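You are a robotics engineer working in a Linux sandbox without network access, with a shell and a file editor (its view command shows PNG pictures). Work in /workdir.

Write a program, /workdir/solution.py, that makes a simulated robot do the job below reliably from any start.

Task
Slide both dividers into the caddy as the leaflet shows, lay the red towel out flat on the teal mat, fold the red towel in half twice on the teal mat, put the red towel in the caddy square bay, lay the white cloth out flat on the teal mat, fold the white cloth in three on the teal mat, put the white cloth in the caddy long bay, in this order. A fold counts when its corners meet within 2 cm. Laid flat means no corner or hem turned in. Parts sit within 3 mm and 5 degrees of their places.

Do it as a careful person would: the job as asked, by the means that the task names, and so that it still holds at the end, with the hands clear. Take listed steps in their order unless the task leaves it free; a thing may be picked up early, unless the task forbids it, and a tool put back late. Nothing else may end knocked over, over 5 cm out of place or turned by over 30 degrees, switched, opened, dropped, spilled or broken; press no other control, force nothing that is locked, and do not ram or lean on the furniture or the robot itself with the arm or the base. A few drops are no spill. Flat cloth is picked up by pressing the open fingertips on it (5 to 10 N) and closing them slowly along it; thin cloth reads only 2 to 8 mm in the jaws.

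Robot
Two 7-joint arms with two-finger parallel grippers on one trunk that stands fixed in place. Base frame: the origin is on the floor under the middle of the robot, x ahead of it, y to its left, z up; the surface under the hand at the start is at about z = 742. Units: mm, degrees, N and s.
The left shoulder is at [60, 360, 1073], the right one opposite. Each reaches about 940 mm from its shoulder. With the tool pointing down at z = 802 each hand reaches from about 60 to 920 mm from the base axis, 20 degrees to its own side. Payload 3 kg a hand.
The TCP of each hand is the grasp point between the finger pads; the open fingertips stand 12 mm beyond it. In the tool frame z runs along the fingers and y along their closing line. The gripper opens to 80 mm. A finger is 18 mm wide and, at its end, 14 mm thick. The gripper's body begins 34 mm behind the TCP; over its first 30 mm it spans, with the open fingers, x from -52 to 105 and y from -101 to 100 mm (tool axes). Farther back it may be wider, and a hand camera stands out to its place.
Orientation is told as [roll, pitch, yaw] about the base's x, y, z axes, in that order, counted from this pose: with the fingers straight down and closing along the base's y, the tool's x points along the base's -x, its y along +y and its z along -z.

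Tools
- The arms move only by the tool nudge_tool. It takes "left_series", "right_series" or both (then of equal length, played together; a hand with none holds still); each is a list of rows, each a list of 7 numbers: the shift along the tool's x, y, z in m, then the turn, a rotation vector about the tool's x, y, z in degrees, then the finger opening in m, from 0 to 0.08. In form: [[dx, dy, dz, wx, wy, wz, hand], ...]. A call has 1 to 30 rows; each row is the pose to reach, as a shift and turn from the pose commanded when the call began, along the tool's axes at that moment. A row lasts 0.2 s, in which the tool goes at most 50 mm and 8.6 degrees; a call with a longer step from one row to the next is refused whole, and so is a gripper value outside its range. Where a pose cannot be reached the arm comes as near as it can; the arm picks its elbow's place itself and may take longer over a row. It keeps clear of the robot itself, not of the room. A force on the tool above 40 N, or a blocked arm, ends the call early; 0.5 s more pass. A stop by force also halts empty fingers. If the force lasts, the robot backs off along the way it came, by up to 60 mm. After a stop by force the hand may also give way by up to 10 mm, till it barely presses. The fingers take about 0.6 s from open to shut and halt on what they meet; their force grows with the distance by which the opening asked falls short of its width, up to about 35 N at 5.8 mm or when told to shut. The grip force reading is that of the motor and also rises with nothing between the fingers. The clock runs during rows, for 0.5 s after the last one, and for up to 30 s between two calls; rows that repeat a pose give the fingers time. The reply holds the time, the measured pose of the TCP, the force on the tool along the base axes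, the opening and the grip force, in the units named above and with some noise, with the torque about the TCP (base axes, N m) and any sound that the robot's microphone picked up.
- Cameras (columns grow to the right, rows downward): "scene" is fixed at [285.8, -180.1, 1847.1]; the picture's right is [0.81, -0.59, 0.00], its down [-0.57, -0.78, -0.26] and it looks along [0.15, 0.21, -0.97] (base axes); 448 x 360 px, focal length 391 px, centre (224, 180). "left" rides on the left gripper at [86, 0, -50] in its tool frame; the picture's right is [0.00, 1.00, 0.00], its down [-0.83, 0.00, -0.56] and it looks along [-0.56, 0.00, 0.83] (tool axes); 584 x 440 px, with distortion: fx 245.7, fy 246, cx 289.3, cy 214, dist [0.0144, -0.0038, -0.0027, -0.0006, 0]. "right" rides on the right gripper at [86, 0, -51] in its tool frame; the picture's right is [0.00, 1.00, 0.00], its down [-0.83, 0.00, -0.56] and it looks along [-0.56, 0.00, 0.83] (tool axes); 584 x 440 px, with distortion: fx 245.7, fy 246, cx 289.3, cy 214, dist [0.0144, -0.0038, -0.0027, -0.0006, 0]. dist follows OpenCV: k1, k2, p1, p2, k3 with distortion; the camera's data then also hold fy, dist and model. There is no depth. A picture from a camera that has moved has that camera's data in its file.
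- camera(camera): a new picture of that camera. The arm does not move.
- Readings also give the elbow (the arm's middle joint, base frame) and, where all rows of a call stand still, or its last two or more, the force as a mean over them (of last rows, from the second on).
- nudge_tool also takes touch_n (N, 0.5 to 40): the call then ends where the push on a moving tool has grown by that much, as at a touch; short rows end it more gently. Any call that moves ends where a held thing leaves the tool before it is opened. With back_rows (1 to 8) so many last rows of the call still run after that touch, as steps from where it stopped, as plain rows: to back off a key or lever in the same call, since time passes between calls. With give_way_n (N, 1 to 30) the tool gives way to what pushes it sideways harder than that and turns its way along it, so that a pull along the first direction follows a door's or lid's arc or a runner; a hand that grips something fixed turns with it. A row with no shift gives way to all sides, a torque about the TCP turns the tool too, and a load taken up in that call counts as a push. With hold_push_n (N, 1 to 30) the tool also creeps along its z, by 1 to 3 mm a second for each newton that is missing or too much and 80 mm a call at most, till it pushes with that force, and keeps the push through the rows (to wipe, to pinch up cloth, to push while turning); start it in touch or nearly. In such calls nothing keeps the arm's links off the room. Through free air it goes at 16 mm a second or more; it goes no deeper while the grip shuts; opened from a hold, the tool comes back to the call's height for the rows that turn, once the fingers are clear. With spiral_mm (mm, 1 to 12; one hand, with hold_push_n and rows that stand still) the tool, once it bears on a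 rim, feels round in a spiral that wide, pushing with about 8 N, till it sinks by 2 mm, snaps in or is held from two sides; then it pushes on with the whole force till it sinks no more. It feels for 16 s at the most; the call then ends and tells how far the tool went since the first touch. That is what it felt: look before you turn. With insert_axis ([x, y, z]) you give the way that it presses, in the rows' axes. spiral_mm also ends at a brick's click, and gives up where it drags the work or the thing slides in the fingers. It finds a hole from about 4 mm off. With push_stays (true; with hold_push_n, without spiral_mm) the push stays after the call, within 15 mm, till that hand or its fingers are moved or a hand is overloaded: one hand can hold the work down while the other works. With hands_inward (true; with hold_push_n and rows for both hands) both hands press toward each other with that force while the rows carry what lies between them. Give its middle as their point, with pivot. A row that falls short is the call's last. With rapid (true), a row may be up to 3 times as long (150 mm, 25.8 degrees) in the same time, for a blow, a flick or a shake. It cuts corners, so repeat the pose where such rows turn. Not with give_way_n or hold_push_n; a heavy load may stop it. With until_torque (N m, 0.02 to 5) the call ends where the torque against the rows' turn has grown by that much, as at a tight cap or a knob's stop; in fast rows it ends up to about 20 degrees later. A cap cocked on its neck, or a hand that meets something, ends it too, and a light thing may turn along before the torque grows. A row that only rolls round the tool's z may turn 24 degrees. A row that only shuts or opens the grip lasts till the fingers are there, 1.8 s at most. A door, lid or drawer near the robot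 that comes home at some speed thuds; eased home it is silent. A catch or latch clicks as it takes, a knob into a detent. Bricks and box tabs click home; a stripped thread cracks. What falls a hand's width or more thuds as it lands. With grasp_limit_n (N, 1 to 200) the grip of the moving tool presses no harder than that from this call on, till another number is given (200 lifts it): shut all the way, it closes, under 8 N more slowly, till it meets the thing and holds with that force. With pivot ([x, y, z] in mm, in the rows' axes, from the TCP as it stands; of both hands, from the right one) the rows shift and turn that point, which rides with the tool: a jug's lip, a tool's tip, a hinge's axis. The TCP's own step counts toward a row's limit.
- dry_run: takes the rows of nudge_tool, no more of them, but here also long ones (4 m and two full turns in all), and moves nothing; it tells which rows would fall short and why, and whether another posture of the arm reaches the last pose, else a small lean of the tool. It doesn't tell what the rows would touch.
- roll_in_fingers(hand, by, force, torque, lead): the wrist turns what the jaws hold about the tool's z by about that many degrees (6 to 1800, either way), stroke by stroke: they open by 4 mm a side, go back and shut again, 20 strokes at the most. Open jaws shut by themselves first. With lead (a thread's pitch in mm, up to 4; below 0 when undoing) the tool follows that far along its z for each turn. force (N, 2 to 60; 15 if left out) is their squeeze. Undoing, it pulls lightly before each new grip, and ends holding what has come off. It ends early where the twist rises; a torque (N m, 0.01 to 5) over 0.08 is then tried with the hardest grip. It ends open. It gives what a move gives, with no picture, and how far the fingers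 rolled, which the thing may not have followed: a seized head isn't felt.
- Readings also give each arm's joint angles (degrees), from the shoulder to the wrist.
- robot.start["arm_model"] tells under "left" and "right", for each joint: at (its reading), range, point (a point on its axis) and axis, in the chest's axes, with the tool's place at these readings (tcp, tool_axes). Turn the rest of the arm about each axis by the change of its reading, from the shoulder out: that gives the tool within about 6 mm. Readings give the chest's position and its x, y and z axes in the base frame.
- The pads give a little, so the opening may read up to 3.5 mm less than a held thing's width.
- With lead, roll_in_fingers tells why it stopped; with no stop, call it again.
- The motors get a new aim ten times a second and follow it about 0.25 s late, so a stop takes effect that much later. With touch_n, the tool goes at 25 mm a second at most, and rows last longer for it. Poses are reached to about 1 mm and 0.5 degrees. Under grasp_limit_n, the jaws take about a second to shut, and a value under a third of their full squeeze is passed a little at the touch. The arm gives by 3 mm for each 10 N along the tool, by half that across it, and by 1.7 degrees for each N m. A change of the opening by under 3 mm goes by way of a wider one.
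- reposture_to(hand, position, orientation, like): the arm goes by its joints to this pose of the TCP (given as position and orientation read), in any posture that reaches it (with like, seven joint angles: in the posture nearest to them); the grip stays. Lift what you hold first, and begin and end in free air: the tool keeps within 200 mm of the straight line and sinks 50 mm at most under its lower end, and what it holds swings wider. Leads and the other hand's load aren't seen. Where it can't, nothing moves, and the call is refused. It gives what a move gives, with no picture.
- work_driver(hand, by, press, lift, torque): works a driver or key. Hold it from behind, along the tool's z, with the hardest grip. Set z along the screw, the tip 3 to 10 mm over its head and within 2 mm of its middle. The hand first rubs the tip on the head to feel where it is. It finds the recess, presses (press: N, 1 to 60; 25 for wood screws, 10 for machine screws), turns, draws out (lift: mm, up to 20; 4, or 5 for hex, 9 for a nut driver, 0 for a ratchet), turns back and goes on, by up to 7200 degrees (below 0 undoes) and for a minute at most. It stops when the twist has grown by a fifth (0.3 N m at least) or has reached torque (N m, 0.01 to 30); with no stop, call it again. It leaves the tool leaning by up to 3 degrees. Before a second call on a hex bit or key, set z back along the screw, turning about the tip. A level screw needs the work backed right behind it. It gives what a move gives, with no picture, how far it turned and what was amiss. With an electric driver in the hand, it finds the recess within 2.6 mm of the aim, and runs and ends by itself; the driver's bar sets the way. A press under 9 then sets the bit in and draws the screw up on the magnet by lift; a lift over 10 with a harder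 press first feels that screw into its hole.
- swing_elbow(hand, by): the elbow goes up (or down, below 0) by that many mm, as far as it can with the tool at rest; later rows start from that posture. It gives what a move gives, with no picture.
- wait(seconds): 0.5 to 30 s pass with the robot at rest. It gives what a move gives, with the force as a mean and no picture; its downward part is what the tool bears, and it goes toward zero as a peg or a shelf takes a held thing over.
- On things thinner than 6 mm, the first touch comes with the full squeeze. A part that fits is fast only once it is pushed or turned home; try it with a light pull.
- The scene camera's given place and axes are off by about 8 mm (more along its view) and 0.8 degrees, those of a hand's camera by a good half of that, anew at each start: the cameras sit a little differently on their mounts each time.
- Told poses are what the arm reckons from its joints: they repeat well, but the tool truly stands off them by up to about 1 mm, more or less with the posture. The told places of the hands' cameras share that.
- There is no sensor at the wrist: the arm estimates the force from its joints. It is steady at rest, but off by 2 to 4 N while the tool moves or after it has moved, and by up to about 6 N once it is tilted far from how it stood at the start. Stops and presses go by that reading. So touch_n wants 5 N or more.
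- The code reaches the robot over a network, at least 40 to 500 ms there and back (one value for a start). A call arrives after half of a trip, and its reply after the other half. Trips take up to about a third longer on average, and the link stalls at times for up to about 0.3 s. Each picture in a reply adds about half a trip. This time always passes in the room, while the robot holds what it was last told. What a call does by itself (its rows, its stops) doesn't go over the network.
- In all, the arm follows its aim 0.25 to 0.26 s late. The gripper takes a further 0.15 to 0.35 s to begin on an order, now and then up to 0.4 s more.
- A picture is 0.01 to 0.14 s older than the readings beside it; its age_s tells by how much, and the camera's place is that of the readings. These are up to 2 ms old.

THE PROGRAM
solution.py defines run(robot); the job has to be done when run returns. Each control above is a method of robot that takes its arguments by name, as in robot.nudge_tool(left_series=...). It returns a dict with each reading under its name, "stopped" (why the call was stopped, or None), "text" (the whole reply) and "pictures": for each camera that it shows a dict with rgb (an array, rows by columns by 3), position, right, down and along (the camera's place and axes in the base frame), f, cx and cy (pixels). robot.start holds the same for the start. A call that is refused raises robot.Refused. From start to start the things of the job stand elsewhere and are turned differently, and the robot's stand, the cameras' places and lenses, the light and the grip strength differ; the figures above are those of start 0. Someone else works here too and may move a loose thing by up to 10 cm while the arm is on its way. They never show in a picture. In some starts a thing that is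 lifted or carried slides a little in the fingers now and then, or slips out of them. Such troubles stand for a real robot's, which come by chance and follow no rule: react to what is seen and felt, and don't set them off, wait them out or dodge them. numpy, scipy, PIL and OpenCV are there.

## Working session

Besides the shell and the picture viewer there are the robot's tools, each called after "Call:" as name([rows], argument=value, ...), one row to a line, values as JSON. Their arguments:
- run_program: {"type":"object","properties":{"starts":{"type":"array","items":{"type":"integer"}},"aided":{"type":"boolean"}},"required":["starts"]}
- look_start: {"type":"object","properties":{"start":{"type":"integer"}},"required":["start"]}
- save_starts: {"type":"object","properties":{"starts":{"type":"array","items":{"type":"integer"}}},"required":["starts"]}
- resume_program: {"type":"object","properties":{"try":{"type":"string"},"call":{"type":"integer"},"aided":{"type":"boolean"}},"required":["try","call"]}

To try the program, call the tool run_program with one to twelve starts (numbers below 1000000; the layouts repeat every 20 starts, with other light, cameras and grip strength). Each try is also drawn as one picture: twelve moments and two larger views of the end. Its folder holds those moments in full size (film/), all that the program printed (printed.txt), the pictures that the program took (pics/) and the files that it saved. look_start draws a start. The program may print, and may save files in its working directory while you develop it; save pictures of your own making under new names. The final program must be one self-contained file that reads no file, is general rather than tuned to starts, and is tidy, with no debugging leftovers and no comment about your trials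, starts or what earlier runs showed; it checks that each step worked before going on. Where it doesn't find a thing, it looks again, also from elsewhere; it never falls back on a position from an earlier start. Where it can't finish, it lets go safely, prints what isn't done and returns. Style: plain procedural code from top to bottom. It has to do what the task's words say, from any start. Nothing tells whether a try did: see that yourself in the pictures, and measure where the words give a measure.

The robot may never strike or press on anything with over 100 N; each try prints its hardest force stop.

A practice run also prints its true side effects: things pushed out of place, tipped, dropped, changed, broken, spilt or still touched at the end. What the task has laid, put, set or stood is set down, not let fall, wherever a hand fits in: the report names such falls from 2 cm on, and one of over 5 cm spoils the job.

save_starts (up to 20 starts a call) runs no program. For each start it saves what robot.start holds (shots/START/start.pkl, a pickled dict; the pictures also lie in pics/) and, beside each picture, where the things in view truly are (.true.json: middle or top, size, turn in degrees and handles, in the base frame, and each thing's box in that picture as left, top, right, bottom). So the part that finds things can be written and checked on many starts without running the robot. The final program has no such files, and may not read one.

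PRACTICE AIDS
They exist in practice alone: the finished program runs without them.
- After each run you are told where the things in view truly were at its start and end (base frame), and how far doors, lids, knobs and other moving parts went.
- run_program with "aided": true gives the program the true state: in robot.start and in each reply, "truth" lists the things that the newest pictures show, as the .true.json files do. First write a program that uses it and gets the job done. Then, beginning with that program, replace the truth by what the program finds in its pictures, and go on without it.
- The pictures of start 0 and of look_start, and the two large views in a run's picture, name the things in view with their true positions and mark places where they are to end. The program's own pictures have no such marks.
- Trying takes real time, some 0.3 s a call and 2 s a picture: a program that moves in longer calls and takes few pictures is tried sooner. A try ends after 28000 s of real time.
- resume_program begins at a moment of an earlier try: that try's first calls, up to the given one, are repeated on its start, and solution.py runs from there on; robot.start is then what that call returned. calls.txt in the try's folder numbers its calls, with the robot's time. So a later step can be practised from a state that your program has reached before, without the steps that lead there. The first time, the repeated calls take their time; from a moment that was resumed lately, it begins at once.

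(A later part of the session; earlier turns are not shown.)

Call:
run_program(aided=true, starts=[0,1,2,3,4,5,6,8,9,10,13,16])

```text
start 0: the program ran to its end; ended at 431 s after 170 calls; force stops 3, the hardest at 40 N; side effects: none; picture: runs/045_start0/film.png
truly, at the start (base frame, mm): long divider middle [510.0, 476.0, 769.0], turned -90.0 degrees; short divider middle [510.0, 417.0, 769.0], turned -90.0 degrees; red towel middle [449.0, 309.0, 756.0], its own corners [[382.0, 377.0, 753.0], [386.0, 242.0, 742.0], [508.0, 230.0, 749.0], [533.0, 359.0, 741.0]], 31% lying open; teal mat top [525.0, 40.0, 742.0], turned -90.0 degrees; caddy square bay top [457.0, -232.0, 744.0], turned -90.0 degrees; white cloth middle [624.0, 300.0, 755.0], its own corners [[575.0, 381.0, 741.0], [577.0, 242.0, 741.0], [705.0, 211.0, 741.0], [681.0, 391.0, 741.0]], 36% lying open; caddy long bay top [510.0, -382.0, 744.0], turned -90.0 degrees; caddy middle [510.0, -295.0, 760.0], turned -90.0 degrees; leaflet middle [883.0, -29.0, 873.0], turned -98.0 degrees
truly, at the end (base frame, mm): long divider middle [510.0, -316.0, 769.0], turned -90.0 degrees; short divider middle [555.0, -233.0, 769.0], turned 180.0 degrees; red towel middle [461.0, -229.0, 752.0], its own corners [[519.0, -158.0, 747.0], [524.0, -159.0, 745.0], [532.0, -181.0, 745.0], [495.0, -179.0, 764.0]], 28% lying open; teal mat top [525.0, 40.0, 742.0], turned -90.0 degrees; caddy square bay top [457.0, -232.0, 744.0], turned -90.0 degrees; white cloth middle [624.0, 300.0, 755.0], its own corners [[575.0, 381.0, 741.0], [577.0, 242.0, 741.0], [705.0, 211.0, 741.0], [681.0, 391.0, 741.0]], 36% lying open; caddy long bay top [510.0, -382.0, 744.0], turned -90.0 degrees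; caddy middle [510.0, -295.0, 760.0], turned -90.0 degrees; leaflet middle [883.0, -29.0, 873.0], turned -98.0 degrees
FAILED cap

start 1: the program ran to its end; ended at 434 s after 180 calls; force stops 3, the hardest at 40 N; side effects: none; picture: runs/045_start1/film.png
truly, at the start (base frame, mm): long divider middle [510.0, 476.0, 769.0], turned -90.0 degrees; short divider middle [510.0, 417.0, 769.0], turned -90.0 degrees; red towel middle [449.0, 310.0, 756.0], its own corners [[382.0, 377.0, 753.0], [386.0, 243.0, 742.0], [508.0, 230.0, 749.0], [533.0, 359.0, 741.0]], 31% lying open; teal mat top [525.0, 40.0, 742.0], turned -90.0 degrees; caddy square bay top [458.0, -232.0, 744.0], turned -90.0 degrees; white cloth middle [624.0, 300.0, 755.0], its own corners [[575.0, 381.0, 741.0], [577.0, 242.0, 741.0], [705.0, 212.0, 741.0], [681.0, 391.0, 741.0]], 36% lying open; caddy long bay top [510.0, -382.0, 744.0], turned -90.0 degrees; caddy middle [510.0, -295.0, 760.0], turned -90.0 degrees; leaflet middle [869.0, -161.0, 873.0], turned -82.0 degrees; stock carton middle [915.0, 500.0, 795.0], turned -94.0 degrees
truly, at the end (base frame, mm): long divider middle [511.0, -315.0, 769.0], turned -90.0 degrees; short divider middle [556.0, -233.0, 769.0], turned -180.0 degrees; red towel middle [547.0, 54.0, 746.0], its own corners [[485.0, 185.0, 762.0], [489.0, -72.0, 745.0], [492.0, -68.0, 743.0], [507.0, 178.0, 754.0]], 48% lying open; teal mat top [525.0, 40.0, 742.0], turned -90.0 degrees; caddy square bay top [458.0, -232.0, 744.0], turned -90.0 degrees; white cloth middle [624.0, 300.0, 755.0], its own corners [[575.0, 381.0, 741.0], [577.0, 242.0, 741.0], [705.0, 212.0, 741.0], [681.0, 391.0, 741.0]], 36% lying open; caddy long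 bay top [510.0, -382.0, 744.0], turned -90.0 degrees; caddy middle [510.0, -295.0, 760.0], turned -90.0 degrees; leaflet middle [869.0, -161.0, 873.0], turned -82.0 degrees
FAILED cap

start 2: the program ran to its end; ended at 364 s after 163 calls; force stops 0; side effects: none; picture: runs/045_start2/film.png
truly, at the start (base frame, mm): long divider middle [510.0, 476.0, 769.0], turned -90.0 degrees; short divider middle [510.0, 417.0, 769.0], turned -90.0 degrees; red towel middle [449.0, 310.0, 756.0], its own corners [[382.0, 377.0, 753.0], [386.0, 243.0, 742.0], [508.0, 230.0, 749.0], [533.0, 359.0, 741.0]], 31% lying open; teal mat top [525.0, 40.0, 742.0], turned -90.0 degrees; caddy square bay top [458.0, -232.0, 744.0], turned -90.0 degrees; white cloth middle [624.0, 300.0, 755.0], its own corners [[575.0, 381.0, 741.0], [577.0, 242.0, 741.0], [705.0, 212.0, 741.0], [681.0, 391.0, 741.0]], 36% lying open; caddy long bay top [510.0, -382.0, 744.0], turned -90.0 degrees; caddy middle [510.0, -295.0, 760.0], turned -90.0 degrees
truly, at the end (base frame, mm): long divider middle [516.0, -315.0, 769.0], turned -91.0 degrees; short divider middle [561.0, -231.0, 769.0], turned 179.0 degrees; red towel middle [437.0, -236.0, 760.0], its own corners [[498.0, -170.0, 756.0], [514.0, -164.0, 750.0], [515.0, -176.0, 750.0], [344.0, -218.0, 784.0]], 28% lying open; teal mat top [525.0, 40.0, 742.0], turned -90.0 degrees; caddy square bay top [464.0, -231.0, 744.0], turned -91.0 degrees; white cloth middle [624.0, 300.0, 755.0], its own corners [[575.0, 381.0, 741.0], [577.0, 242.0, 741.0], [705.0, 212.0, 741.0], [681.0, 391.0, 741.0]], 36% lying open; caddy long bay top [514.0, -382.0, 744.0], turned -91.0 degrees; caddy middle [515.0, -295.0, 760.0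], turned -91.0 degrees

start 3: the program ran to its end; ended at 328 s after 156 calls; force stops 0; side effects: none; picture: runs/045_start3/film.png
truly, at the start (base frame, mm): long divider middle [510.0, 476.0, 769.0], turned -90.0 degrees; short divider middle [510.0, 417.0, 769.0], turned -90.0 degrees; red towel middle [449.0, 309.0, 756.0], its own corners [[382.0, 377.0, 753.0], [386.0, 242.0, 742.0], [508.0, 230.0, 749.0], [533.0, 359.0, 741.0]], 31% lying open; teal mat top [525.0, 40.0, 742.0], turned -90.0 degrees; caddy square bay top [457.0, -232.0, 744.0], turned -90.0 degrees; white cloth middle [624.0, 300.0, 755.0], its own corners [[575.0, 381.0, 741.0], [577.0, 242.0, 741.0], [705.0, 211.0, 741.0], [681.0, 391.0, 741.0]], 36% lying open; caddy long bay top [510.0, -382.0, 744.0], turned -90.0 degrees; caddy middle [510.0, -295.0, 760.0], turned -90.0 degrees; leaflet middle [865.0, 2.0, 873.0], turned -102.0 degrees; stock carton middle [915.0, 500.0, 795.0], turned -94.0 degrees
truly, at the end (base frame, mm): long divider middle [541.0, -318.0, 786.0], turned -92.0 degrees; short divider middle [588.0, -234.0, 783.0], turned 179.0 degrees; red towel middle [485.0, -233.0, 757.0], its own corners [[522.0, -189.0, 786.0], [526.0, -183.0, 782.0], [566.0, -189.0, 755.0], [474.0, -202.0, 779.0]], 24% lying open; teal mat top [525.0, 40.0, 742.0], turned -90.0 degrees; caddy square bay top [491.0, -232.0, 744.0], turned -91.0 degrees; white cloth middle [624.0, 300.0, 755.0], its own corners [[575.0, 381.0, 741.0], [577.0, 242.0, 741.0], [705.0, 211.0, 741.0], [681.0, 391.0, 741.0]], 36% lying open; caddy long bay top [540.0, -383.0, 744.0], turned -91.0 degrees; caddy middle [542.0, -296.0, 760.0], turned -91.0 degrees; leaflet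 middle [865.0, 2.0, 873.0], turned -102.0 degrees

start 4: the program ran to its end; ended at 431 s after 180 calls; force stops 6, the hardest at 40 N; side effects: wipe towel is still touched; picture: runs/045_start4/film.png
truly, at the start (base frame, mm): long divider middle [510.0, 476.0, 769.0], turned -90.0 degrees; short divider middle [510.0, 417.0, 769.0], turned -90.0 degrees; red towel middle [449.0, 310.0, 756.0], its own corners [[382.0, 377.0, 753.0], [386.0, 243.0, 742.0], [508.0, 230.0, 749.0], [533.0, 359.0, 741.0]], 31% lying open; teal mat top [525.0, 40.0, 742.0], turned -90.0 degrees; caddy square bay top [458.0, -232.0, 744.0], turned -90.0 degrees; white cloth middle [624.0, 300.0, 755.0], its own corners [[575.0, 381.0, 741.0], [577.0, 242.0, 741.0], [705.0, 212.0, 741.0], [681.0, 391.0, 741.0]], 36% lying open; caddy long bay top [510.0, -382.0, 744.0], turned -90.0 degrees; caddy middle [510.0, -295.0, 760.0], turned -90.0 degrees
truly, at the end (base frame, mm): long divider middle [510.0, -315.0, 769.0], turned -90.0 degrees; short divider middle [555.0, -233.0, 769.0], turned 180.0 degrees; red towel middle [535.0, 52.0, 746.0], its own corners [[439.0, 187.0, 753.0], [428.0, -67.0, 743.0], [643.0, -74.0, 743.0], [611.0, 177.0, 745.0]], 82% lying open; teal mat top [525.0, 40.0, 742.0], turned -90.0 degrees; caddy square bay top [458.0, -232.0, 744.0], turned -90.0 degrees; white cloth middle [624.0, 300.0, 755.0], its own corners [[575.0, 381.0, 741.0], [577.0, 242.0, 741.0], [705.0, 212.0, 741.0], [681.0, 391.0, 741.0]], 36% lying open; caddy long bay top [510.0, -382.0, 744.0], turned -90.0 degrees; caddy middle [510.0, -295.0, 760.0], turned -90.0 degrees; leaflet middle [881.0, -134.0, 873.0], turned -95.0 degrees
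FAILED cap

start 5: the program ran to its end; ended at 384 s after 166 calls; force stops 0; side effects: none; picture: runs/045_start5/film.png
truly, at the start (base frame, mm): long divider middle [510.0, 476.0, 769.0], turned -90.0 degrees; short divider middle [510.0, 417.0, 769.0], turned -90.0 degrees; red towel middle [449.0, 310.0, 756.0], its own corners [[382.0, 377.0, 753.0], [386.0, 243.0, 742.0], [508.0, 230.0, 749.0], [533.0, 359.0, 741.0]], 31% lying open; teal mat top [525.0, 40.0, 742.0], turned -90.0 degrees; caddy square bay top [458.0, -232.0, 744.0], turned -90.0 degrees; white cloth middle [624.0, 300.0, 755.0], its own corners [[575.0, 381.0, 741.0], [577.0, 242.0, 741.0], [705.0, 212.0, 741.0], [681.0, 391.0, 741.0]], 36% lying open; caddy long bay top [510.0, -382.0, 744.0], turned -90.0 degrees; caddy middle [510.0, -295.0, 760.0], turned -90.0 degrees; leaflet middle [880.0, 42.0, 873.0], turned -87.0 degrees
truly, at the end (base frame, mm): long divider middle [521.0, -315.0, 769.0], turned -92.0 degrees; short divider middle [568.0, -232.0, 769.0], turned 179.0 degrees; red towel middle [443.0, -237.0, 761.0], its own corners [[485.0, -162.0, 751.0], [507.0, -164.0, 748.0], [520.0, -199.0, 745.0], [348.0, -213.0, 757.0]], 27% lying open; teal mat top [525.0, 40.0, 742.0], turned -90.0 degrees; caddy square bay top [470.0, -230.0, 744.0], turned -92.0 degrees; white cloth middle [624.0, 300.0, 755.0], its own corners [[575.0, 381.0, 741.0], [577.0, 242.0, 741.0], [705.0, 212.0, 741.0], [681.0, 391.0, 741.0]], 36% lying open; caddy long bay top [519.0, -381.0, 744.0], turned -92.0 degrees; caddy middle [521.0, -294.0, 760.0], turned -92.0 degrees

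start 6: the program ran to its end; ended at 69 s after 32 calls; force stops 0; side effects: wipe towel is still touched; picture: runs/045_start6/film.png
truly, at the start (base frame, mm): long divider middle [510.0, 476.0, 769.0], turned -90.0 degrees; short divider middle [510.0, 417.0, 769.0], turned -90.0 degrees; red towel middle [449.0, 309.0, 756.0], its own corners [[382.0, 377.0, 753.0], [386.0, 242.0, 742.0], [508.0, 230.0, 749.0], [533.0, 359.0, 741.0]], 31% lying open; teal mat top [525.0, 40.0, 742.0], turned -90.0 degrees; caddy square bay top [457.0, -232.0, 744.0], turned -90.0 degrees; white cloth middle [624.0, 300.0, 755.0], its own corners [[575.0, 381.0, 741.0], [577.0, 242.0, 741.0], [705.0, 211.0, 741.0], [681.0, 391.0, 741.0]], 36% lying open; caddy long bay top [510.0, -382.0, 744.0], turned -90.0 degrees; leaflet middle [825.0, 55.0, 873.0], turned -90.0 degrees; caddy middle [510.0, -295.0, 760.0], turned -90.0 degrees
truly, at the end (base frame, mm): long divider middle [510.0, -316.0, 769.0], turned -90.0 degrees; short divider middle [555.0, -232.0, 769.0], turned -180.0 degrees; red towel middle [450.0, 305.0, 751.0], its own corners [[360.0, 391.0, 749.0], [421.0, 249.0, 742.0], [533.0, 223.0, 748.0], [509.0, 362.0, 756.0]], 32% lying open; teal mat top [525.0, 40.0, 742.0], turned -90.0 degrees; caddy square bay top [457.0, -232.0, 744.0], turned -90.0 degrees; white cloth middle [624.0, 300.0, 755.0], its own corners [[575.0, 381.0, 741.0], [577.0, 242.0, 741.0], [705.0, 211.0, 741.0], [681.0, 391.0, 741.0]], 36% lying open; caddy long bay top [510.0, -382.0, 744.0], turned -90.0 degrees; caddy middle [510.0, -295.0, 760.0], turned -90.0 degrees
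FAILED 'most'

start 8: the program ran to its end; ended at 73 s after 32 calls; force stops 0; side effects: wipe towel is still touched; picture: runs/045_start8/film.png
truly, at the start (base frame, mm): long divider middle [510.0, 476.0, 769.0], turned -90.0 degrees; short divider middle [510.0, 417.0, 769.0], turned -90.0 degrees; red towel middle [449.0, 310.0, 756.0], its own corners [[382.0, 377.0, 753.0], [386.0, 243.0, 742.0], [508.0, 230.0, 749.0], [533.0, 359.0, 741.0]], 31% lying open; teal mat top [525.0, 40.0, 742.0], turned -90.0 degrees; caddy square bay top [458.0, -232.0, 744.0], turned -90.0 degrees; white cloth middle [624.0, 300.0, 755.0], its own corners [[575.0, 381.0, 741.0], [577.0, 242.0, 741.0], [705.0, 212.0, 741.0], [681.0, 391.0, 741.0]], 36% lying open; caddy long bay top [510.0, -382.0, 744.0], turned -90.0 degrees; caddy middle [510.0, -295.0, 760.0], turned -90.0 degrees
truly, at the end (base frame, mm): long divider middle [510.0, -316.0, 769.0], turned -90.0 degrees; short divider middle [556.0, -232.0, 769.0], turned -180.0 degrees; red towel middle [451.0, 306.0, 751.0], its own corners [[360.0, 386.0, 751.0], [423.0, 251.0, 742.0], [534.0, 222.0, 747.0], [508.0, 363.0, 754.0]], 31% lying open; teal mat top [525.0, 40.0, 742.0], turned -90.0 degrees; caddy square bay top [458.0, -232.0, 744.0], turned -90.0 degrees; white cloth middle [624.0, 300.0, 755.0], its own corners [[575.0, 381.0, 741.0], [577.0, 242.0, 741.0], [705.0, 212.0, 741.0], [681.0, 391.0, 741.0]], 36% lying open; caddy long bay top [510.0, -382.0, 744.0], turned -90.0 degrees; caddy middle [510.0, -295.0, 760.0], turned -90.0 degrees
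FAILED 'most'

start 9: the program ran to its end; ended at 69 s after 32 calls; force stops 1, the hardest at 40 N; side effects: wipe towel is still touched; picture: runs/045_start9/film.png
truly, at the start (base frame, mm): long divider middle [510.0, 476.0, 769.0], turned -90.0 degrees; short divider middle [510.0, 417.0, 769.0], turned -90.0 degrees; red towel middle [449.0, 309.0, 756.0], its own corners [[382.0, 377.0, 753.0], [386.0, 242.0, 742.0], [508.0, 230.0, 749.0], [533.0, 359.0, 741.0]], 31% lying open; teal mat top [525.0, 40.0, 742.0], turned -90.0 degrees; caddy square bay top [457.0, -232.0, 744.0], turned -90.0 degrees; white cloth middle [624.0, 300.0, 755.0], its own corners [[575.0, 381.0, 741.0], [577.0, 242.0, 741.0], [705.0, 211.0, 741.0], [681.0, 391.0, 741.0]], 36% lying open; caddy long bay top [510.0, -382.0, 744.0], turned -90.0 degrees; leaflet middle [867.0, -61.0, 873.0], turned -94.0 degrees; caddy middle [510.0, -295.0, 760.0], turned -90.0 degrees
truly, at the end (base frame, mm): long divider middle [510.0, -316.0, 769.0], turned -90.0 degrees; short divider middle [555.0, -232.0, 769.0], turned -180.0 degrees; red towel middle [449.0, 305.0, 752.0], its own corners [[361.0, 389.0, 752.0], [422.0, 253.0, 741.0], [512.0, 199.0, 746.0], [509.0, 365.0, 750.0]], 33% lying open; teal mat top [525.0, 40.0, 742.0], turned -90.0 degrees; caddy square bay top [457.0, -232.0, 744.0], turned -90.0 degrees; white cloth middle [624.0, 300.0, 755.0], its own corners [[575.0, 381.0, 741.0], [577.0, 242.0, 741.0], [705.0, 211.0, 741.0], [681.0, 391.0, 741.0]], 36% lying open; caddy long bay top [510.0, -382.0, 744.0], turned -90.0 degrees; caddy middle [510.0, -295.0, 760.0], turned -90.0 degrees
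FAILED 'most'

start 10: the program ran to its end; ended at 78 s after 32 calls; force stops 0; side effects: wipe towel is still touched; picture: runs/045_start10/film.png
truly, at the start (base frame, mm): long divider middle [510.0, 476.0, 769.0], turned -90.0 degrees; short divider middle [510.0, 417.0, 769.0], turned -90.0 degrees; red towel middle [449.0, 309.0, 756.0], its own corners [[382.0, 377.0, 753.0], [386.0, 242.0, 742.0], [508.0, 230.0, 749.0], [533.0, 359.0, 741.0]], 31% lying open; teal mat top [525.0, 40.0, 742.0], turned -90.0 degrees; caddy square bay top [457.0, -232.0, 744.0], turned -90.0 degrees; white cloth middle [624.0, 300.0, 755.0], its own corners [[575.0, 381.0, 741.0], [577.0, 242.0, 741.0], [705.0, 211.0, 741.0], [681.0, 391.0, 741.0]], 36% lying open; caddy long bay top [510.0, -382.0, 744.0], turned -90.0 degrees; caddy middle [510.0, -295.0, 760.0], turned -90.0 degrees; stock carton middle [915.0, 500.0, 795.0], turned -94.0 degrees
truly, at the end (base frame, mm): long divider middle [511.0, -315.0, 769.0], turned -90.0 degrees; short divider middle [555.0, -232.0, 769.0], turned -180.0 degrees; red towel middle [451.0, 306.0, 751.0], its own corners [[361.0, 386.0, 752.0], [415.0, 254.0, 742.0], [532.0, 220.0, 746.0], [514.0, 364.0, 742.0]], 32% lying open; teal mat top [525.0, 40.0, 742.0], turned -90.0 degrees; caddy square bay top [457.0, -232.0, 744.0], turned -90.0 degrees; white cloth middle [624.0, 300.0, 755.0], its own corners [[575.0, 381.0, 741.0], [577.0, 242.0, 741.0], [705.0, 211.0, 741.0], [681.0, 391.0, 741.0]], 36% lying open; caddy long bay top [510.0, -382.0, 744.0], turned -90.0 degrees; caddy middle [510.0, -295.0, 760.0], turned -90.0 degrees
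FAILED 'most'

start 13: the program ran to its end; ended at 68 s after 32 calls; force stops 0; side effects: wipe towel is still touched; picture: runs/045_start13/film.png
truly, at the start (base frame, mm): long divider middle [510.0, 476.0, 769.0], turned -90.0 degrees; short divider middle [510.0, 417.0, 769.0], turned -90.0 degrees; red towel middle [449.0, 310.0, 756.0], its own corners [[382.0, 377.0, 753.0], [386.0, 243.0, 742.0], [508.0, 230.0, 749.0], [533.0, 359.0, 741.0]], 31% lying open; teal mat top [525.0, 40.0, 742.0], turned -90.0 degrees; caddy square bay top [458.0, -232.0, 744.0], turned -90.0 degrees; white cloth middle [624.0, 300.0, 755.0], its own corners [[575.0, 381.0, 741.0], [577.0, 242.0, 741.0], [705.0, 212.0, 741.0], [681.0, 391.0, 741.0]], 36% lying open; caddy long bay top [510.0, -382.0, 744.0], turned -90.0 degrees; leaflet middle [813.0, -125.0, 873.0], turned -96.0 degrees; caddy middle [510.0, -295.0, 760.0], turned -90.0 degrees
truly, at the end (base frame, mm): long divider middle [511.0, -316.0, 769.0], turned -90.0 degrees; short divider middle [556.0, -233.0, 769.0], turned -180.0 degrees; red towel middle [450.0, 306.0, 751.0], its own corners [[360.0, 388.0, 751.0], [421.0, 251.0, 742.0], [533.0, 225.0, 746.0], [515.0, 362.0, 742.0]], 32% lying open; teal mat top [525.0, 40.0, 742.0], turned -90.0 degrees; caddy square bay top [458.0, -232.0, 744.0], turned -90.0 degrees; white cloth middle [624.0, 300.0, 755.0], its own corners [[575.0, 381.0, 741.0], [577.0, 242.0, 741.0], [705.0, 212.0, 741.0], [681.0, 391.0, 741.0]], 36% lying open; caddy long bay top [510.0, -382.0, 744.0], turned -90.0 degrees; caddy middle [510.0, -295.0, 760.0], turned -90.0 degrees
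FAILED 'most'

start 16: the program ran to its end; ended at 73 s after 32 calls; force stops 0; side effects: wipe towel is still touched; picture: runs/045_start16/film.png
truly, at the start (base frame, mm): long divider middle [510.0, 476.0, 769.0], turned -90.0 degrees; short divider middle [510.0, 417.0, 769.0], turned -90.0 degrees; red towel middle [449.0, 310.0, 756.0], its own corners [[382.0, 377.0, 753.0], [386.0, 243.0, 742.0], [508.0, 230.0, 749.0], [533.0, 359.0, 741.0]], 31% lying open; teal mat top [525.0, 40.0, 742.0], turned -90.0 degrees; caddy square bay top [458.0, -232.0, 744.0], turned -90.0 degrees; white cloth middle [624.0, 300.0, 755.0], its own corners [[575.0, 381.0, 741.0], [577.0, 242.0, 741.0], [705.0, 212.0, 741.0], [681.0, 391.0, 741.0]], 36% lying open; caddy long bay top [510.0, -382.0, 744.0], turned -90.0 degrees; caddy middle [510.0, -295.0, 760.0], turned -90.0 degrees
truly, at the end (base frame, mm): long divider middle [511.0, -315.0, 769.0], turned -90.0 degrees; short divider middle [556.0, -232.0, 769.0], turned -180.0 degrees; red towel middle [453.0, 306.0, 752.0], its own corners [[363.0, 392.0, 747.0], [420.0, 254.0, 742.0], [532.0, 210.0, 747.0], [510.0, 365.0, 751.0]], 32% lying open; teal mat top [525.0, 40.0, 742.0], turned -90.0 degrees; caddy square bay top [458.0, -232.0, 744.0], turned -90.0 degrees; white cloth middle [624.0, 300.0, 755.0], its own corners [[575.0, 381.0, 741.0], [577.0, 242.0, 741.0], [705.0, 212.0, 741.0], [681.0, 391.0, 741.0]], 36% lying open; caddy long bay top [510.0, -382.0, 744.0], turned -90.0 degrees; caddy middle [510.0, -295.0, 760.0], turned -90.0 degrees
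FAILED 'most'
```

```bash
cd /workdir/dev; cat p60_cloth.py
```

```text
# ---------------------------------------------------------------- handling cloth
# A grip is a dict of the tool's axes and of where the TCP stands with the fingers open (start) and shut (end).
TUNE = dict(rounds=7, zstroke=14, ends=1, sbite=28.0, sthick=2.0, rwide=44.0, wwide=44.0, hbite=50.0, hside=0.0, hthick=3.8, sinset=30.0)


def over_mat(xy, height):
    """The place for the TCP that has the fingertips this high over the mat's level."""
    return at(xy, STATE["mat"]["z"] + TIP + height)


def from_mat(xy):
    """How far ahead of the mat's middle and how far left of it a point is."""
    return (xy - on_mat(0, 0)) @ np.column_stack([towards(mat_heading()), across(towards(mat_heading()))])


def work_place():
    """The middle of a cloth that is laid out: a little to the left, which keeps the right hand off the caddy."""
    return on_mat(-18, 16)


def easy_yaw(hand, closing):
    """The yaw, easiest on the wrist, that has the fingers close along this direction."""
    return wrapped(heading(closing) + 90, -45 * SIDE[hand], 180)


def upright(hand, yaw, gap=CLOTH_SIDE):
    """Tool axes for work on the mat: the camera lifted a little, or the right hand leaning away where the left one is close."""
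    leans = (-5, 0, 0, 8) if hand == "left" else (-16, -13, -13, 7)
    return turned(yaw, np.interp(gap, (96, 106, 135, 200), leans))


def leaning(pose, way, angle):
    """The tool axes with the hand leant over towards this direction."""
    return Rotation.from_rotvec(angle * at(across(way), 0), degrees=True).as_matrix() @ pose


def on_cloth(border, points):
    return all(cv2.pointPolygonTest(border.astype(np.float32), tuple(point), False) > 0 for point in points)


def face_grip(spot, pose, wide=44.0, most=80.0):
    """A pinch of the top layer round a spot."""
    return {"start": spot, "end": spot, "wide": wide, "bite": 32.0, "pose": pose, "most": most}


def surface_grip(border, tip, closing, pose):
    """A pinch of the top layer, as near to a tip of the outline as both open fingertips stand on the cloth; or None."""
    feet = np.array([a * 35 * closing + b * 10 * across(closing) for a in (-1, 1) for b in (-1, 1)])
    shifts = np.array(list(itertools.product(np.arange(-66, 67, 3.0), repeat=2)))
    for shift in shifts[np.argsort(np.linalg.norm(shifts, axis=1))]:
        if on_cloth(border, tip + shift + feet):
            return face_grip(tip + shift, pose)
    return None


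def edge_grip(border, point, inward, yaw):
    """A pinch of the hem near a point, or None: one fingertip holds the cloth down, the other sweeps the hem up to it."""
    bite, lead, breadth = 34.0, 13.0, 8.0
    offsets = (border - point) @ np.column_stack([inward, across(inward)])
    lanes = [offsets[(np.abs(offsets[:, 1] - lane) < 1.5) & (np.abs(offsets[:, 0]) < 40), 0] for lane in (-breadth, 0, breadth)]
    if not all(len(lane) for lane in lanes):
        return None
    edge = [lane.min() for lane in lanes]
    pad = point + (np.median(edge) + bite) * inward
    wide = min(bite + lead + np.median(edge) - min(edge), 78.0)
    if not on_cloth(border, [pad + a * inward + b * across(inward) for a in (0, 12) for b in (-breadth, breadth)]):
        return None
    return {"start": pad - wide / 2 * inward, "end": pad + 2 * inward, "wide": wide, "bite": bite,
            "pose": leaning(turned(yaw), inward, -2.4), "most": 80.0}


def scoop_grip(edge, inward, pose, bites, thickness, most=80.0):
    """A pinch of all layers: one fingertip rests on the cloth while the other scrapes along the mat and sweeps the edge up to it.

    bites says how far in the first one rests, at the first try and at the next ones.
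    """
    bite, rows = bites[0], []
    for outer in np.linspace(-12, bite, int((12 + bite) / 3.5) + 1):
        lean = min(math.degrees(math.asin(thickness / (bite - outer + 14))), 2.6 * thickness)
        rows.append((edge + (bite + outer) / 2 * inward, leaning(pose, inward, -lean), bite - outer))
    return {"start": rows[0][0], "end": rows[-1][0], "wide": rows[0][2], "bite": bite, "pose": rows[0][1], "most": most,
            "rows": rows, "next": scoop_grip(edge, inward, pose, bites[1:], thickness, most) if bites[1:] else None}


def corner_grip(hand, border, tip, inward, turn):
    """A pinch of the hem as near to a corner as there is room for the fingertips and, if it can be, for the hand; or None."""
    sideways = -SIDE[hand] * across(towards(turn))
    grips = [grip for inset in range(16, 40, 2) if (grip := edge_grip(border, tip + inset * sideways, inward, turn - 90 * SIDE[hand]))]
    return max(grips, key=lambda grip: in_reach(hand, grip), default=None)


def edge_point(border, through, outward, breadth=4.0):
    """Where a line through a point leaves the outline, in this direction."""
    offsets = (border - through) @ np.column_stack([outward, across(outward)])
    lane = offsets[np.abs(offsets[:, 1]) < breadth, 0]
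    if not len(lane):
        raise Trouble("the cloth has an odd shape")
    return through + lane.max() * outward


def hover_over(grips):
    """Bring the open hands over their grips from outside, leant away from a near shoulder so that no elbow swings aside."""
    hovers = {}
    for hand, grip in grips.items():
        between = grip["start"] - (grips[other(hand)]["start"] if len(grips) == 2 else position(other(hand))[:2])
        spot = grip["start"] + unit(between) * max(210 - np.linalg.norm(between), 0) / 2
        lean = np.interp(stretch_to(hand, spot), (350, 450), (22, 0))
        hovers[hand] = [(over_mat(xy, height), leaning(grip["pose"], unit(spot - SHOULDER[hand]), share * lean), grip["wide"])
                        for xy, height, share in ((spot, 150, 1.0), (spot, 90, 0.9), (grip["start"], 36, 0.2))]
    lift_clear(grips)
    for hand, points in hovers.items():
        swing(hand, *points[0][:2])
    go({hand: points[:2] for hand, points in hovers.items()})
    go({hand: points[2] for hand, points in hovers.items()}, step=25.0, rest=1)


def press_through(rows, push, **options):
    """Keep the fingertips pressed on the cloth through these rows of (point, axes, opening), going on after a stop."""
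    for _ in range(5):
        why = play({hand: [(at(xy, position(hand)[2]), pose, grip) for xy, pose, grip in each[:1] * 5 + each]
                    for hand, each in rows.items()}, hold_push_n=push, **options)
        if not why:
            return
        show("JOLT", list(rows))  #D
        row = re.search(r"row (\d+)", why)
        done = max(int(row.group(1)) - 7, 0) if row else 0
        rows = {hand: each[min(done, len(each) - 1):] for hand, each in rows.items()}
        push = max(push - 1.0, 6.0)


def touch_down(grips):
    move({hand: (over_mat(grip["start"], 7), grip["pose"]) for hand, grip in grips.items()}, step=5.0, touch_n=12)


def closing_rows(grip):
    """The rows of (point, axes, opening) that shut a grip slowly."""
    rows = grip.get("rows") or [(grip["start"] + share * (grip["end"] - grip["start"]), grip["pose"], (1 - share) * grip["wide"])
                                for share in np.linspace(0, 1, int(grip["wide"] / 4) + 1)]
    return rows + rows[-1:] * 2


def squeeze(grips, choosy):
    """Press the open fingertips on the cloth, close them slowly along it, and raise them a little.

    A choosy hand whose jaws are wedged apart by a ruck spreads the cloth out again.
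    """
    press_through({hand: closing_rows(grip) for hand, grip in grips.items()}, 9.0)
    set_grip({hand: 0.0 for hand in grips})
    show("pinched", list(grips)); log("wide", [grip["wide"] for grip in grips.values()])  #D
    wedged = {hand: closing_rows(grip)[-3::-1] for hand, grip in grips.items() if choosy and opening(hand) > grip["most"]}
    if wedged:
        log("WEDGED", list(wedged))  #D
        press_through({hand: rows + rows[-1:] * 2 for hand, rows in wedged.items()}, 7.0)
    move({hand: (position(hand) + 10 * UP,) for hand in grips}, step=4.0, rest=2)
    log("raised", *[opening(hand) for hand in grips])  #D


def pinch(grips):
    """Take hold of the cloth by these grips; a hand that has not got it tries again, a little differently."""
    hover_over(grips)
    empty = grips
    for choosy in (True, True, False, False):
        touch_down(empty)
        squeeze(empty, choosy)
        empty = {hand: grip.get("next") or dict(grip, wide=grip["wide"] if "rows" in grip else min(grip["wide"] + 6, 78.0))
                 for hand, grip in empty.items() if not holding(hand)}
        if not empty:
            return
        move({hand: (over_mat(grip["start"], 24), grip["pose"], grip["wide"]) for hand, grip in empty.items()}, step=10.0, rest=3)
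    release(grips)
    raise Trouble("the fingers did not catch the cloth")


def carry(goals, step=24.0, rest=0):
    """Move with cloth in the fingers."""
    why = move(goals, step, rest)
    if not all(holding(hand) for hand in goals):
        raise Trouble("the cloth slipped out of the fingers")
    if why:
        raise Trouble(why)


def release(hands, wide=28.0):
    """Open the fingers and draw them back out of the cloth."""
    set_grip({hand: wide for hand in hands})
    move({hand: (position(hand) - 75 * axes(hand)[:, 2],) for hand in hands}, step=16.0)


def drop_edge(hands, way, wide=56.0):
    """Let a trailed edge fall forward: the leading finger opens away from it while the other stays."""
    play({hand: [(position(hand) + at(share * wide / 2 * way, 0), axes(hand), wide) for share in (0, 0.1, 0.3, 0.55, 0.8, 0.95)]
          for hand in hands})


def stroke_out(hands, way, wide, length):
    """Let a trailed edge fall forward, and brush it down with the trailing finger."""
    drop_edge(hands, way, wide)
    move({hand: (position(hand) + at(length * way, 0),) for hand in hands}, step=8.0)
    lift_clear(hands)


def side_by_side(middle, gap, height, turn):
    """Waypoints for both hands, this far apart about a point, with their cameras outward."""
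    return {hand: (over_mat(middle + SIDE[hand] * gap / 2 * across(towards(turn)), height), upright(hand, turn - 90 * SIDE[hand], gap))
            for hand in HANDS}


def together(*steps):
    return {hand: [step[hand] for step in steps] for hand in HANDS}


def hands_gap():
    return np.linalg.norm(position("left") - position("right"))


def drag(hand, grip, end, height):
    """Pinch the cloth and trail it straight to a point."""
    park(other(hand))
    pinch({hand: grip})
    way = unit(end - grip["end"])
    carry({hand: [(over_mat(grip["end"] + 12 * way, height),), (over_mat(end - 12 * way, height),), (over_mat(end, 10),)]}, rest=1)
    release([hand], 44.0)


def pinch_pair(grips):
    """Make two edge pinches side by side; where they lie close, the left hand goes first and leans away."""
    between = grips["left"]["end"] - grips["right"]["end"]
    if np.linalg.norm(between) > 165:
        pinch(grips)
        return
    first = "left"
    park(other(first))
    pinch({first: grips[first]})
    pose = turned(yaw_and_lean(first, grips[first]["pose"])[0], -18)
    carry({first: (at(grips[first]["end"] + 2 * SIDE[first] * unit(between), STATE["mat"]["z"] + 12) - TIP * pose[:, 2], pose)}, step=8.0)
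    pinch({other(first): grips[other(first)]})


def shake(hands):
    """Shake out the hanging cloth."""
    play({hand: [(position(hand) + rise * UP, axes(hand), 0.0) for rise in (60, -10, 90, -10, 90, -10, 0, 0)] for hand in hands}, rapid=True)


def lay_out(hem):
    """Lift the cloth by the two corners of a hem, draw the hem straight, and trail the cloth onto the mat."""
    turn, grips = hem["turn"], hem["grips"]
    (pinch_pair if hem["by edge"] else pinch)(grips)
    way = -towards(mat_heading()) * np.sign(hem["inward"] @ towards(turn))
    end = work_place() + (CLOTH_SIDE / 2 - grips["left"]["bite"] + 4) * way + 14 * towards(mat_heading())
    if not hem["by edge"]:
        end = end + 35 * across(towards(mat_heading()))
    start, gap = end - 228 * way, hands_gap()
    held = (position("left") + position("right"))[:2] / 2
    lifted, wider = held + 55 * hem["inward"], max(gap, 150.0)
    if way @ towards(mat_heading()) > 0:
        lifted = on_mat(max(from_mat(lifted)[0], 30), from_mat(lifted)[1])
    centred = on_mat(from_mat(lifted)[0], from_mat(start)[1])
    carry(together(side_by_side(held + 0.6 * (lifted - held), gap, 55, turn), side_by_side(lifted, gap, 130, turn)), step=30.0)
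    for middle, height, share in (((lifted + centred) / 2, 200, 0.4), (centred, 240, 0.8), ((centred + start) / 2, 260, 1.0), (start, 260, 1.0)):
        raise_elbow("left", 45)
        carry(side_by_side(middle, wider, height, turn + (mat_heading() - turn) * share), step=30.0)
    raise_elbow("left")
    move(side_by_side(start, CLOTH_SIDE - 18, 260, mat_heading()), step=4.0, touch_n=6)
    gap = hands_gap() - 7
    log("gap", gap)  #D
    carry(side_by_side(start, gap, 260, mat_heading()))
    shake(HANDS)
    low = 40 if hem["by edge"] else 6
    steps = [(-226, 232), (-25, max(low, 44)), (6, max(low, 24)), (2, low)]
    carry(together(*[side_by_side(end + ahead * way, gap, height, mat_heading()) for ahead, height in steps]), step=22.0, rest=1)
    if hem["by edge"]:
        drop_edge(HANDS, way)
    else:
        set_grip({hand: 10.0 for hand in HANDS}, 2)
        press_through({hand: [(position(hand)[:2] + 24 * share * way, axes(hand), 10 + 44 * share) for share in [*np.linspace(0, 1, 9), 1, 1]]
                       for hand in HANDS}, 5.0)
    release(HANDS, 56.0)
    return way


def draw_smooth(cloth, way):
    """Press on the two corners on this side and slide the cloth a little that way, which unrolls a hem tucked under at the other."""
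    corners, (ahead, left) = square_corners(cloth), cloth_axes(cloth)
    grips = {hand: dict(face_grip(corners[np.sign(way @ ahead), SIDE[hand]] - 36 * way - 30 * SIDE[hand] * left,
                                  upright(hand, heading(ahead) - 90 * SIDE[hand])), wide=6.0) for hand in HANDS}
    hover_over(grips)
    touch_down(grips)
    press_through({hand: [(grip["start"] + share * (32 * way + 2 * SIDE[hand] * left), grip["pose"], 6.0) for share in np.linspace(0, 1, 9)]
                   for hand, grip in grips.items()}, 6.0)
    lift_clear(HANDS)
    return cloth["middle"] + 28 * way


def in_reach(hand, grip):
    """Whether the hand can make this grip, with its body clear of the dividers and of what stands behind the mat."""
    dividers = [plate_point(plate, along, 0, DIVIDER_HEIGHT / 2) for plate in map(seated_plate, DIVIDER_LENGTH)
                for along in np.linspace(-plate["length"] / 2, plate["length"] / 2, 25)]
    x, y, z = ((dividers - over_mat(grip["start"], 0)) @ grip["pose"]).T
    touching = (z < -31) & (x > -54) & (x < 108) & (np.abs(y) < np.where(x < 36, 104, 45))
    ahead, left = from_mat(grip["start"])
    behind = max(from_mat((over_mat(grip["start"], 0) + grip["pose"] @ [x, y, 0])[:2])[0] for x in (-40, 40) for y in (-100, 100))
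    return (stretch_to(hand, grip["start"]) < REACH - 10 and not touching.any() and ahead > -175
< truncated lines 306-324 >
...on in which the cloth was last drawn; the hem that came last then is the likeliest to be clean.
    Only a far hem is taken by its edge, and none while the cloth lies folded.
    """
    border, hems = cloth["border"], []
    for first, second in itertools.permutations(corners_of(cloth), 2):
        chord = second["tip"] - first["tip"]
        length, inward = np.linalg.norm(chord), across(unit(chord))
        turn = wrapped(heading(chord) - 90, 10, 180)
        if not 0.48 * CLOTH_SIDE < length < 1.06 * CLOTH_SIDE or not -48 < turn < 68:
            continue
        between = np.roll(border, -first["index"], axis=0)[:(second["index"] - first["index"]) % len(border)]
        bulge = (between - first["tip"]) @ inward
        doubt = (first["flaw"] + second["flaw"] + abs(length - CLOTH_SIDE + 10) / 30 + max(-bulge.min() - 4, 0) / 10
                 + max(bulge.max() - 12, 0) / 20 + abs(turn) / 60 - inward @ trailed)
        if doubt > 16:
            continue
        ends = dict(zip(HANDS, sorted((first, second), key=lambda corner: -corner["tip"] @ across(towards(turn)))))
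        grips, by_edge = grips_for(border, ends, inward, turn, not folded and inward @ towards(turn) < 0)
        if grips:
            doubt += sum(max(np.linalg.norm(grips[hand]["end"] - ends[hand]["tip"]) - 42, 0) for hand in HANDS) / 15
            doubt += 2.5 * (cloth["area"] > 0.7 * CLOTH_SIDE ** 2 and inward @ towards(mat_heading()) > 0)
            hems.append({"grips": grips, "by edge": by_edge, "ends": ends, "turn": turn, "inward": inward, "doubt": doubt})
    return min(hems, key=lambda hem: hem["doubt"], default=None)


def haul(cloth, hem):
    """Slide the whole cloth, with this hem trailing, to where both hands reach its corners; returns its new middle."""
    shifts = [(length + 2 * abs(angle), length, towards(heading(hem["inward"]) + angle - 4))
              for length in range(0, 260, 10) for angle in range(-180, 180, 10)]
    for _, length, way in sorted(shifts, key=lambda shift: shift[0]):
        shift = (length + 40) * way
        places = from_mat(cloth["border"] + shift)
        if (places[:, 0].min() > -165 and places[:, 1].min() > -150 and places[:, 1].max() < 358
                and all(in_reach(hand, dict(grip, start=grip["start"] + length * way)) for hand, grip in hem["grips"].items())):
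            spot = 0.45 * hem["ends"]["left"]["tip"] + 0.55 * hem["ends"]["right"]["tip"] + 60 * hem["inward"]
            for hand in sorted(HANDS, key=lambda each: stretch_to(each, spot)):
                grip = surface_grip(cloth["border"], spot, hem["inward"], turned(easy_yaw(hand, hem["inward"])))
                if grip and in_reach(hand, grip):
                    log("FETCH", grip["end"], shift, hand)  #D
                    drag(hand, grip, grip["end"] + shift, 12)
                    return cloth["middle"] + shift
    return trail_corner(cloth)


def trail_corner(cloth):
    """Trail the cloth across the mat by its best corner on the far right."""
    for corner in sorted(corners_of(cloth), key=lambda corner: 15 * corner["flaw"] - corner["tip"] @ towards(mat_heading() - 50)):
        hand, closing = "left" if corner["tip"][1] > 40 else "right", across(corner["inward"])
        grip = surface_grip(cloth["border"], corner["tip"], closing, upright(hand, easy_yaw(hand, closing)))
        if grip and in_reach(hand, grip):
            log("DRAW", corner["tip"], corner["flaw"])  #D
            drag(hand, grip, on_mat(55, -90), 25)
            return on_mat(0, 0)
    raise Trouble("no corner of the cloth is in reach")


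def cloth_axes(cloth):
    """The directions of a squarely laid cloth's edges that point away from the robot and to its left."""
    ahead = towards(wrapped(cloth["angle"], mat_heading(), 90))
    return ahead, across(ahead)


def square_corners(cloth):
    """The corners of a squarely laid cloth, by (far or near, left or right) as 1 or -1."""
    ahead, left = cloth_axes(cloth)
    return {(a, b): cloth["border"][np.argmax(cloth["border"] @ (a * ahead + b * left))] for a in (1, -1) for b in (1, -1)}


def lies_flat(cloth, slack):
    corners = square_corners(cloth)
    sides = [np.linalg.norm(corners[a, b] - corners[b, -a]) for a, b in corners]
    log("sides", np.array(sides), cloth["area"])  #D
    return min(sides) > CLOTH_SIDE - 30 and cloth["gap"] < 23 and cloth["area"] > (0.925 - 0.02 * slack) * CLOTH_SIDE ** 2


def flatten(colour, near, trailed, folded):
    """Lay the cloth out until it lies flat in the work place; trailed tells which hem to prefer at first."""
    laid, slack = False, 0
    for done in itertools.count():
        cloth = see_cloth(colour, near)
        near = cloth["middle"]
        dcloth(colour, cloth)  #D
        if lies_flat(cloth, slack) and np.linalg.norm(near - work_place()) < 45:
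            return cloth
        if done == TUNE["rounds"]:
            if cloth["area"] > 0.8 * CLOTH_SIDE ** 2: log("NOTFLAT"); return cloth  #D
            raise Trouble("it does not lie flat")
        hem = best_hem(cloth, trailed, folded)
        try:
            if laid and cloth["area"] > 0.8 * CLOTH_SIDE ** 2 and cloth["gap"] < 35:
                log("SMOOTH")  #D
                laid, slack = False, min(slack + 1, 2)
                near = draw_smooth(cloth, -unit(trailed))
            elif not hem:
                near = trail_corner(cloth)
            elif not all(in_reach(hand, hem["grips"][hand]) for hand in HANDS):
                trailed = 2 * hem["inward"]
                near = haul(cloth, hem)
            else:
                log("LAY", hem["grips"]["left"]["end"], hem["grips"]["right"]["end"], hem["turn"], hem["doubt"], hem["by edge"])  #D
                trailed, laid, folded = 1.5 * lay_out(hem), hem["by edge"], False
                near = work_place()
        except Trouble as trouble:
            print(f"{CLOTH_NAME[colour]}: {trouble}")
            log("TROUBLE", trouble); show()  #D
            let_go()


def crease_spot(cloth, side, way, share):
    """A point just inside the edge on this side, so far along it in this direction, and the end of that edge."""
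    through = cloth["middle"] + (CLOTH_SIDE / 2 - 35) * side
    first, last = (edge_point(cloth["border"], through, each) for each in (-way, way))
    spot = edge_point(cloth["border"], first + share * (last - first), side) - 17 * side
    return spot, spot + (1 - share) * (last - first)


def pinch_crease(cloth, share, wide):
    """Pinch up both ends of a crease at this share of the way from the far hem; returns the near ends of the two sides."""
    ahead, left = cloth_axes(cloth)
    spots = {hand: crease_spot(cloth, SIDE[hand] * left, -ahead, share) for hand in HANDS}
    pinch({hand: face_grip(spots[hand][0], upright(hand, heading(ahead) - 90 * SIDE[hand]), wide, 6.0) for hand in HANDS})
    return {hand: spots[hand][1] for hand in HANDS}


def fold_in_half(cloth):
    """Lift the cloth by a crease across its middle until the halves hang from it, and trail them onto the mat, crease far."""
    pinch_crease(cloth, 0.5, TUNE["rwide"])
    turn, way, place = heading(cloth_axes(cloth)[0]), towards(mat_heading()), on_mat(17, 12)
    middle, gap, end = (position("left") + position("right"))[:2] / 2, hands_gap() + 2, place + (CLOTH_SIDE / 4 + 11 - TUNE["rwide"] / 2) * way
    carry(together(side_by_side(middle, gap, 80, turn), side_by_side(middle - 30 * way, gap, 140, turn),
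                   side_by_side(end - 200 * way, gap, 140, mat_heading())), step=18.0, rest=1)
    carry(together(*[side_by_side(end - back * way, gap, height, mat_heading()) for back, height in ((195, 130), (55, 18), (30, 10), (0, 7))]),
          step=18.0, rest=1)
    release(HANDS)
    return place


def peek(tag, hands=("left",)):  #D
    [shot(h, "t_%04d_%s%s" % (STATE["reading"]["time"], h[0], tag)) for h in hands]; tshow(STATE["cloth"], "hang")  #D


def fold_again(cloth):
    """Take the right end of the doubled cloth, lay it over towards the left end, and brush its hem out."""
    ahead, left = cloth_axes(cloth)
    near, far = (edge_point(cloth["border"], cloth["middle"] - 16 * ahead, way, 12.0) for way in (-left, left))
    bite, pose = 56.0, turned(heading(ahead))
    park("right")
    pinch({"left": scoop_grip(near, left, pose, [bite], 2.3)})
    held, end = near + bite * left, far + (2 - bite) * left
    carry({"left": [(over_mat(held + share * (end - held), height), pose)
                    for share, height in ((0.08, 30), (0.3, 54), (0.55, 56), (0.8, 36), (0.96, 14), (1, 8))]}, step=16.0, rest=1)
    drop_edge(["left"], left, 48.0)
    spot, pose = position("left")[:2], leaning(pose, left, -8)
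    press_through({"left": [(spot + tug * left, pose, 48.0) for tug in (0, 0, 0, 2, 4, 6, 8, 10, 10)]}, 4.0)
    move({"left": [(over_mat(spot + along * left, 12),) for along in (12, 40)]}, step=8.0)
    lift_clear(["left"])
    return cloth["middle"] + CLOTH_SIDE / 4 * left


def fold_in_three(cloth):
    """Pinch a crease a third of the way in from the far hem and draw it over to the near hem."""
    ahead, ends = cloth_axes(cloth)[0], pinch_crease(cloth, 0.345, TUNE["wwide"])
    carry({hand: [(over_mat(ends[hand] + (TUNE["wwide"] - 13 + back) * ahead, height),) for back, height in ((115, 30), (70, 42), (25, 24), (0, 8))]
           for hand in HANDS}, step=16.0, rest=1)
    stroke_out(HANDS, -ahead, 36.0, 20.0)
    return cloth["middle"] - CLOTH_SIDE / 4 * ahead


def stow_square(cloth):
    """Take the folded towel by its near hems, which keeps its corners together, and trail it over the rim into the square bay."""
    ahead, left = cloth_axes(cloth)
    turn = wrapped(STATE["caddy"]["angle"], 0, 90)
    way, bite = towards(turn), TUNE["hbite"]
    edge = edge_point(cloth["border"], cloth["middle"] + TUNE["hside"] * left, -ahead, 12.0)
    grip = scoop_grip(edge, ahead, turned(heading(ahead) - 90), [bite, bite - 6, bite + 5], TUNE["hthick"], 9.5)
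    park("right")
    pinch({"left": grip})
    hanging = np.linalg.norm(edge_point(cloth["border"], grip["end"], ahead) - grip["end"])
    bay, end = bay_middle("red") + TUNE["hside"] * across(way), (hanging - bite) / 2 - 4
    carry({"left": [(over_mat(grip["end"] + 0.25 * hanging * ahead, 0.6 * hanging), turned(heading(ahead) - 90)),
                    (over_mat(grip["end"] + 0.6 * hanging * ahead, hanging + 85),),
                    (over_mat(bay - 116 * way, hanging + 85), turned(turn - 90))]}, step=18.0, rest=2)
    peek("1")  #D
    steps = [(-116, hanging + 28), (-76, hanging + 14), (-54, hanging - 8), (end - 8, 26), (end, 15)]
    carry({"left": [(over_mat(bay + along * way, height),) for along, height in steps]}, step=12.0, rest=1)
    peek("2")  #D
    stroke_out(["left"], way, 36.0, 24.0)


def strip_poses(middle, gap, height, turn, share):
    """Waypoints for the hands at the two ends of the strip; by this share they lean apart, to pass one behind the other."""
    points = {}
    for hand, lean in (("left", 14), ("right", -12)):
        outward = SIDE[hand] * across(towards(turn))
        pose = leaning(turned(turn - 90 - 90 * SIDE[hand]), outward, 8) if TUNE["ends"] else turned(turn - 90 * SIDE[hand])
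        pose = leaning(pose, towards(turn), share * lean)
        points[hand] = (at(middle + gap / 2 * outward, STATE["mat"]["z"] + height) - TIP * pose[:, 2], pose)
    return points


def lift_strip(cloth):
    """Take the folded cloth by both ends and lift it clear; returns the fingertips' gap and how far it hangs."""
    (ahead, left), corners, bite = cloth_axes(cloth), square_corners(cloth), TUNE["sbite"]
    if TUNE["ends"]:
        spots = {hand: edge_point(cloth["border"], cloth["middle"] + 100 * SIDE[hand] * left, ahead) - TUNE["sinset"] * ahead for hand in HANDS}
        grips = {hand: scoop_grip(edge_point(cloth["border"], spots[hand], SIDE[hand] * left, 9.0), -SIDE[hand] * left,
                                  turned(heading(ahead) - 90 - 90 * SIDE[hand]), [bite, bite - 5, bite], TUNE["sthick"], 8.0) for hand in HANDS}
    else:
        edges = {hand: edge_point(cloth["border"], corners[1, SIDE[hand]] - 25 * SIDE[hand] * left, ahead, 9.0) for hand in HANDS}
        grips = {hand: scoop_grip(edges[hand], -ahead, turned(heading(ahead) - 90 * SIDE[hand]), [bite, bite + 6, bite - 5], TUNE["sthick"], 8.0) for hand in HANDS}
    pinch(grips)
    tips = {hand: (position(hand) + TIP * axes(hand)[:, 2])[:2] for hand in HANDS}
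    held, gap = (tips["left"] + tips["right"]) / 2, np.linalg.norm(tips["left"] - tips["right"]) + 3 * TUNE["ends"]
    hanging = np.linalg.norm(edge_point(cloth["border"], held, -ahead) - held)
    carry(together(strip_poses(held - 0.1 * hanging * ahead, gap, 0.6 * hanging, heading(ahead), 0.0),
                   strip_poses(held + 30 * ahead, gap, hanging + CADDY_HEIGHT + 35, heading(ahead), 0.0)), step=16.0)
    log("strip", gap, hanging); peek("1", HANDS)  #D
    return gap, hanging


def stow_strip(cloth):
    """Take the folded cloth by both ends and set it into the long bay, with the right elbow out of the left arm's way."""
    gap, hanging = lift_strip(cloth)
    turn = wrapped(STATE["caddy"]["angle"], 0, 180) + 90
    left, bay, high = towards(turn), bay_middle("white"), hanging + CADDY_HEIGHT + 40
    halfway = strip_poses(STATE["caddy"]["middle"] + 65 * left - 20 * towards(turn - 90), gap, high, turn - 55, 0.4)
    carry(halfway, step=18.0)
    STATE["reading"] = STATE["robot"].swing_elbow(hand="right", by=-60)
    nearly = strip_poses(bay + 50 * left, gap, high, turn - 30, 0.6)
    if TUNE["ends"]:
        end = (hanging - TUNE["sinset"]) / 2
        carry(together(nearly, strip_poses(bay, gap, high, turn - 10, 0.8), strip_poses(bay - 24 * left, gap, high, turn, 1.0)), step=18.0, rest=2)
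        carry(together(*[strip_poses(bay + along * left, gap, height, turn, share)
                         for along, height, share in ((-24, hanging + 6, 1.0), (end + 4, 22, 0.7), (end, 16, 0.6))]), step=10.0, rest=1)
        show("stow"); peek("2", HANDS)  #D
        set_grip({hand: 26.0 for hand in HANDS}, 2)
    else:
        end = (TUNE["sbite"] - hanging) / 2
        carry(together(nearly, strip_poses(bay + 80 * left, gap, high, turn - 10, 0.8), strip_poses(bay + 80 * left, gap, hanging + 40, turn, 0.8)), step=18.0, rest=2)
        carry(together(*[strip_poses(bay + along * left, gap, height, turn, share)
                         for along, height, share in ((46, hanging + 30, 0.8), (34, hanging + 2, 0.8), (end, 24, 0.9))]), step=10.0, rest=1)
        show("stow"); peek("2", HANDS)  #D
        drop_edge(HANDS, -left, 36.0)
    move({hand: (position(hand) + 80 * UP,) for hand in HANDS}, step=16.0)
    move({"left": [nearly["left"], halfway["left"]]})


def bay_middle(colour):
    inner = CADDY_SIZE / 2 - CADDY_WALL
    if colour == "red":
        return in_caddy(STATE["caddy"], (SHORT_SLOT - 2 - inner) / 2, (LONG_SLOT + 2 + inner) / 2)
    return in_caddy(STATE["caddy"], 0, (LONG_SLOT - 2 - inner) / 2)
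```

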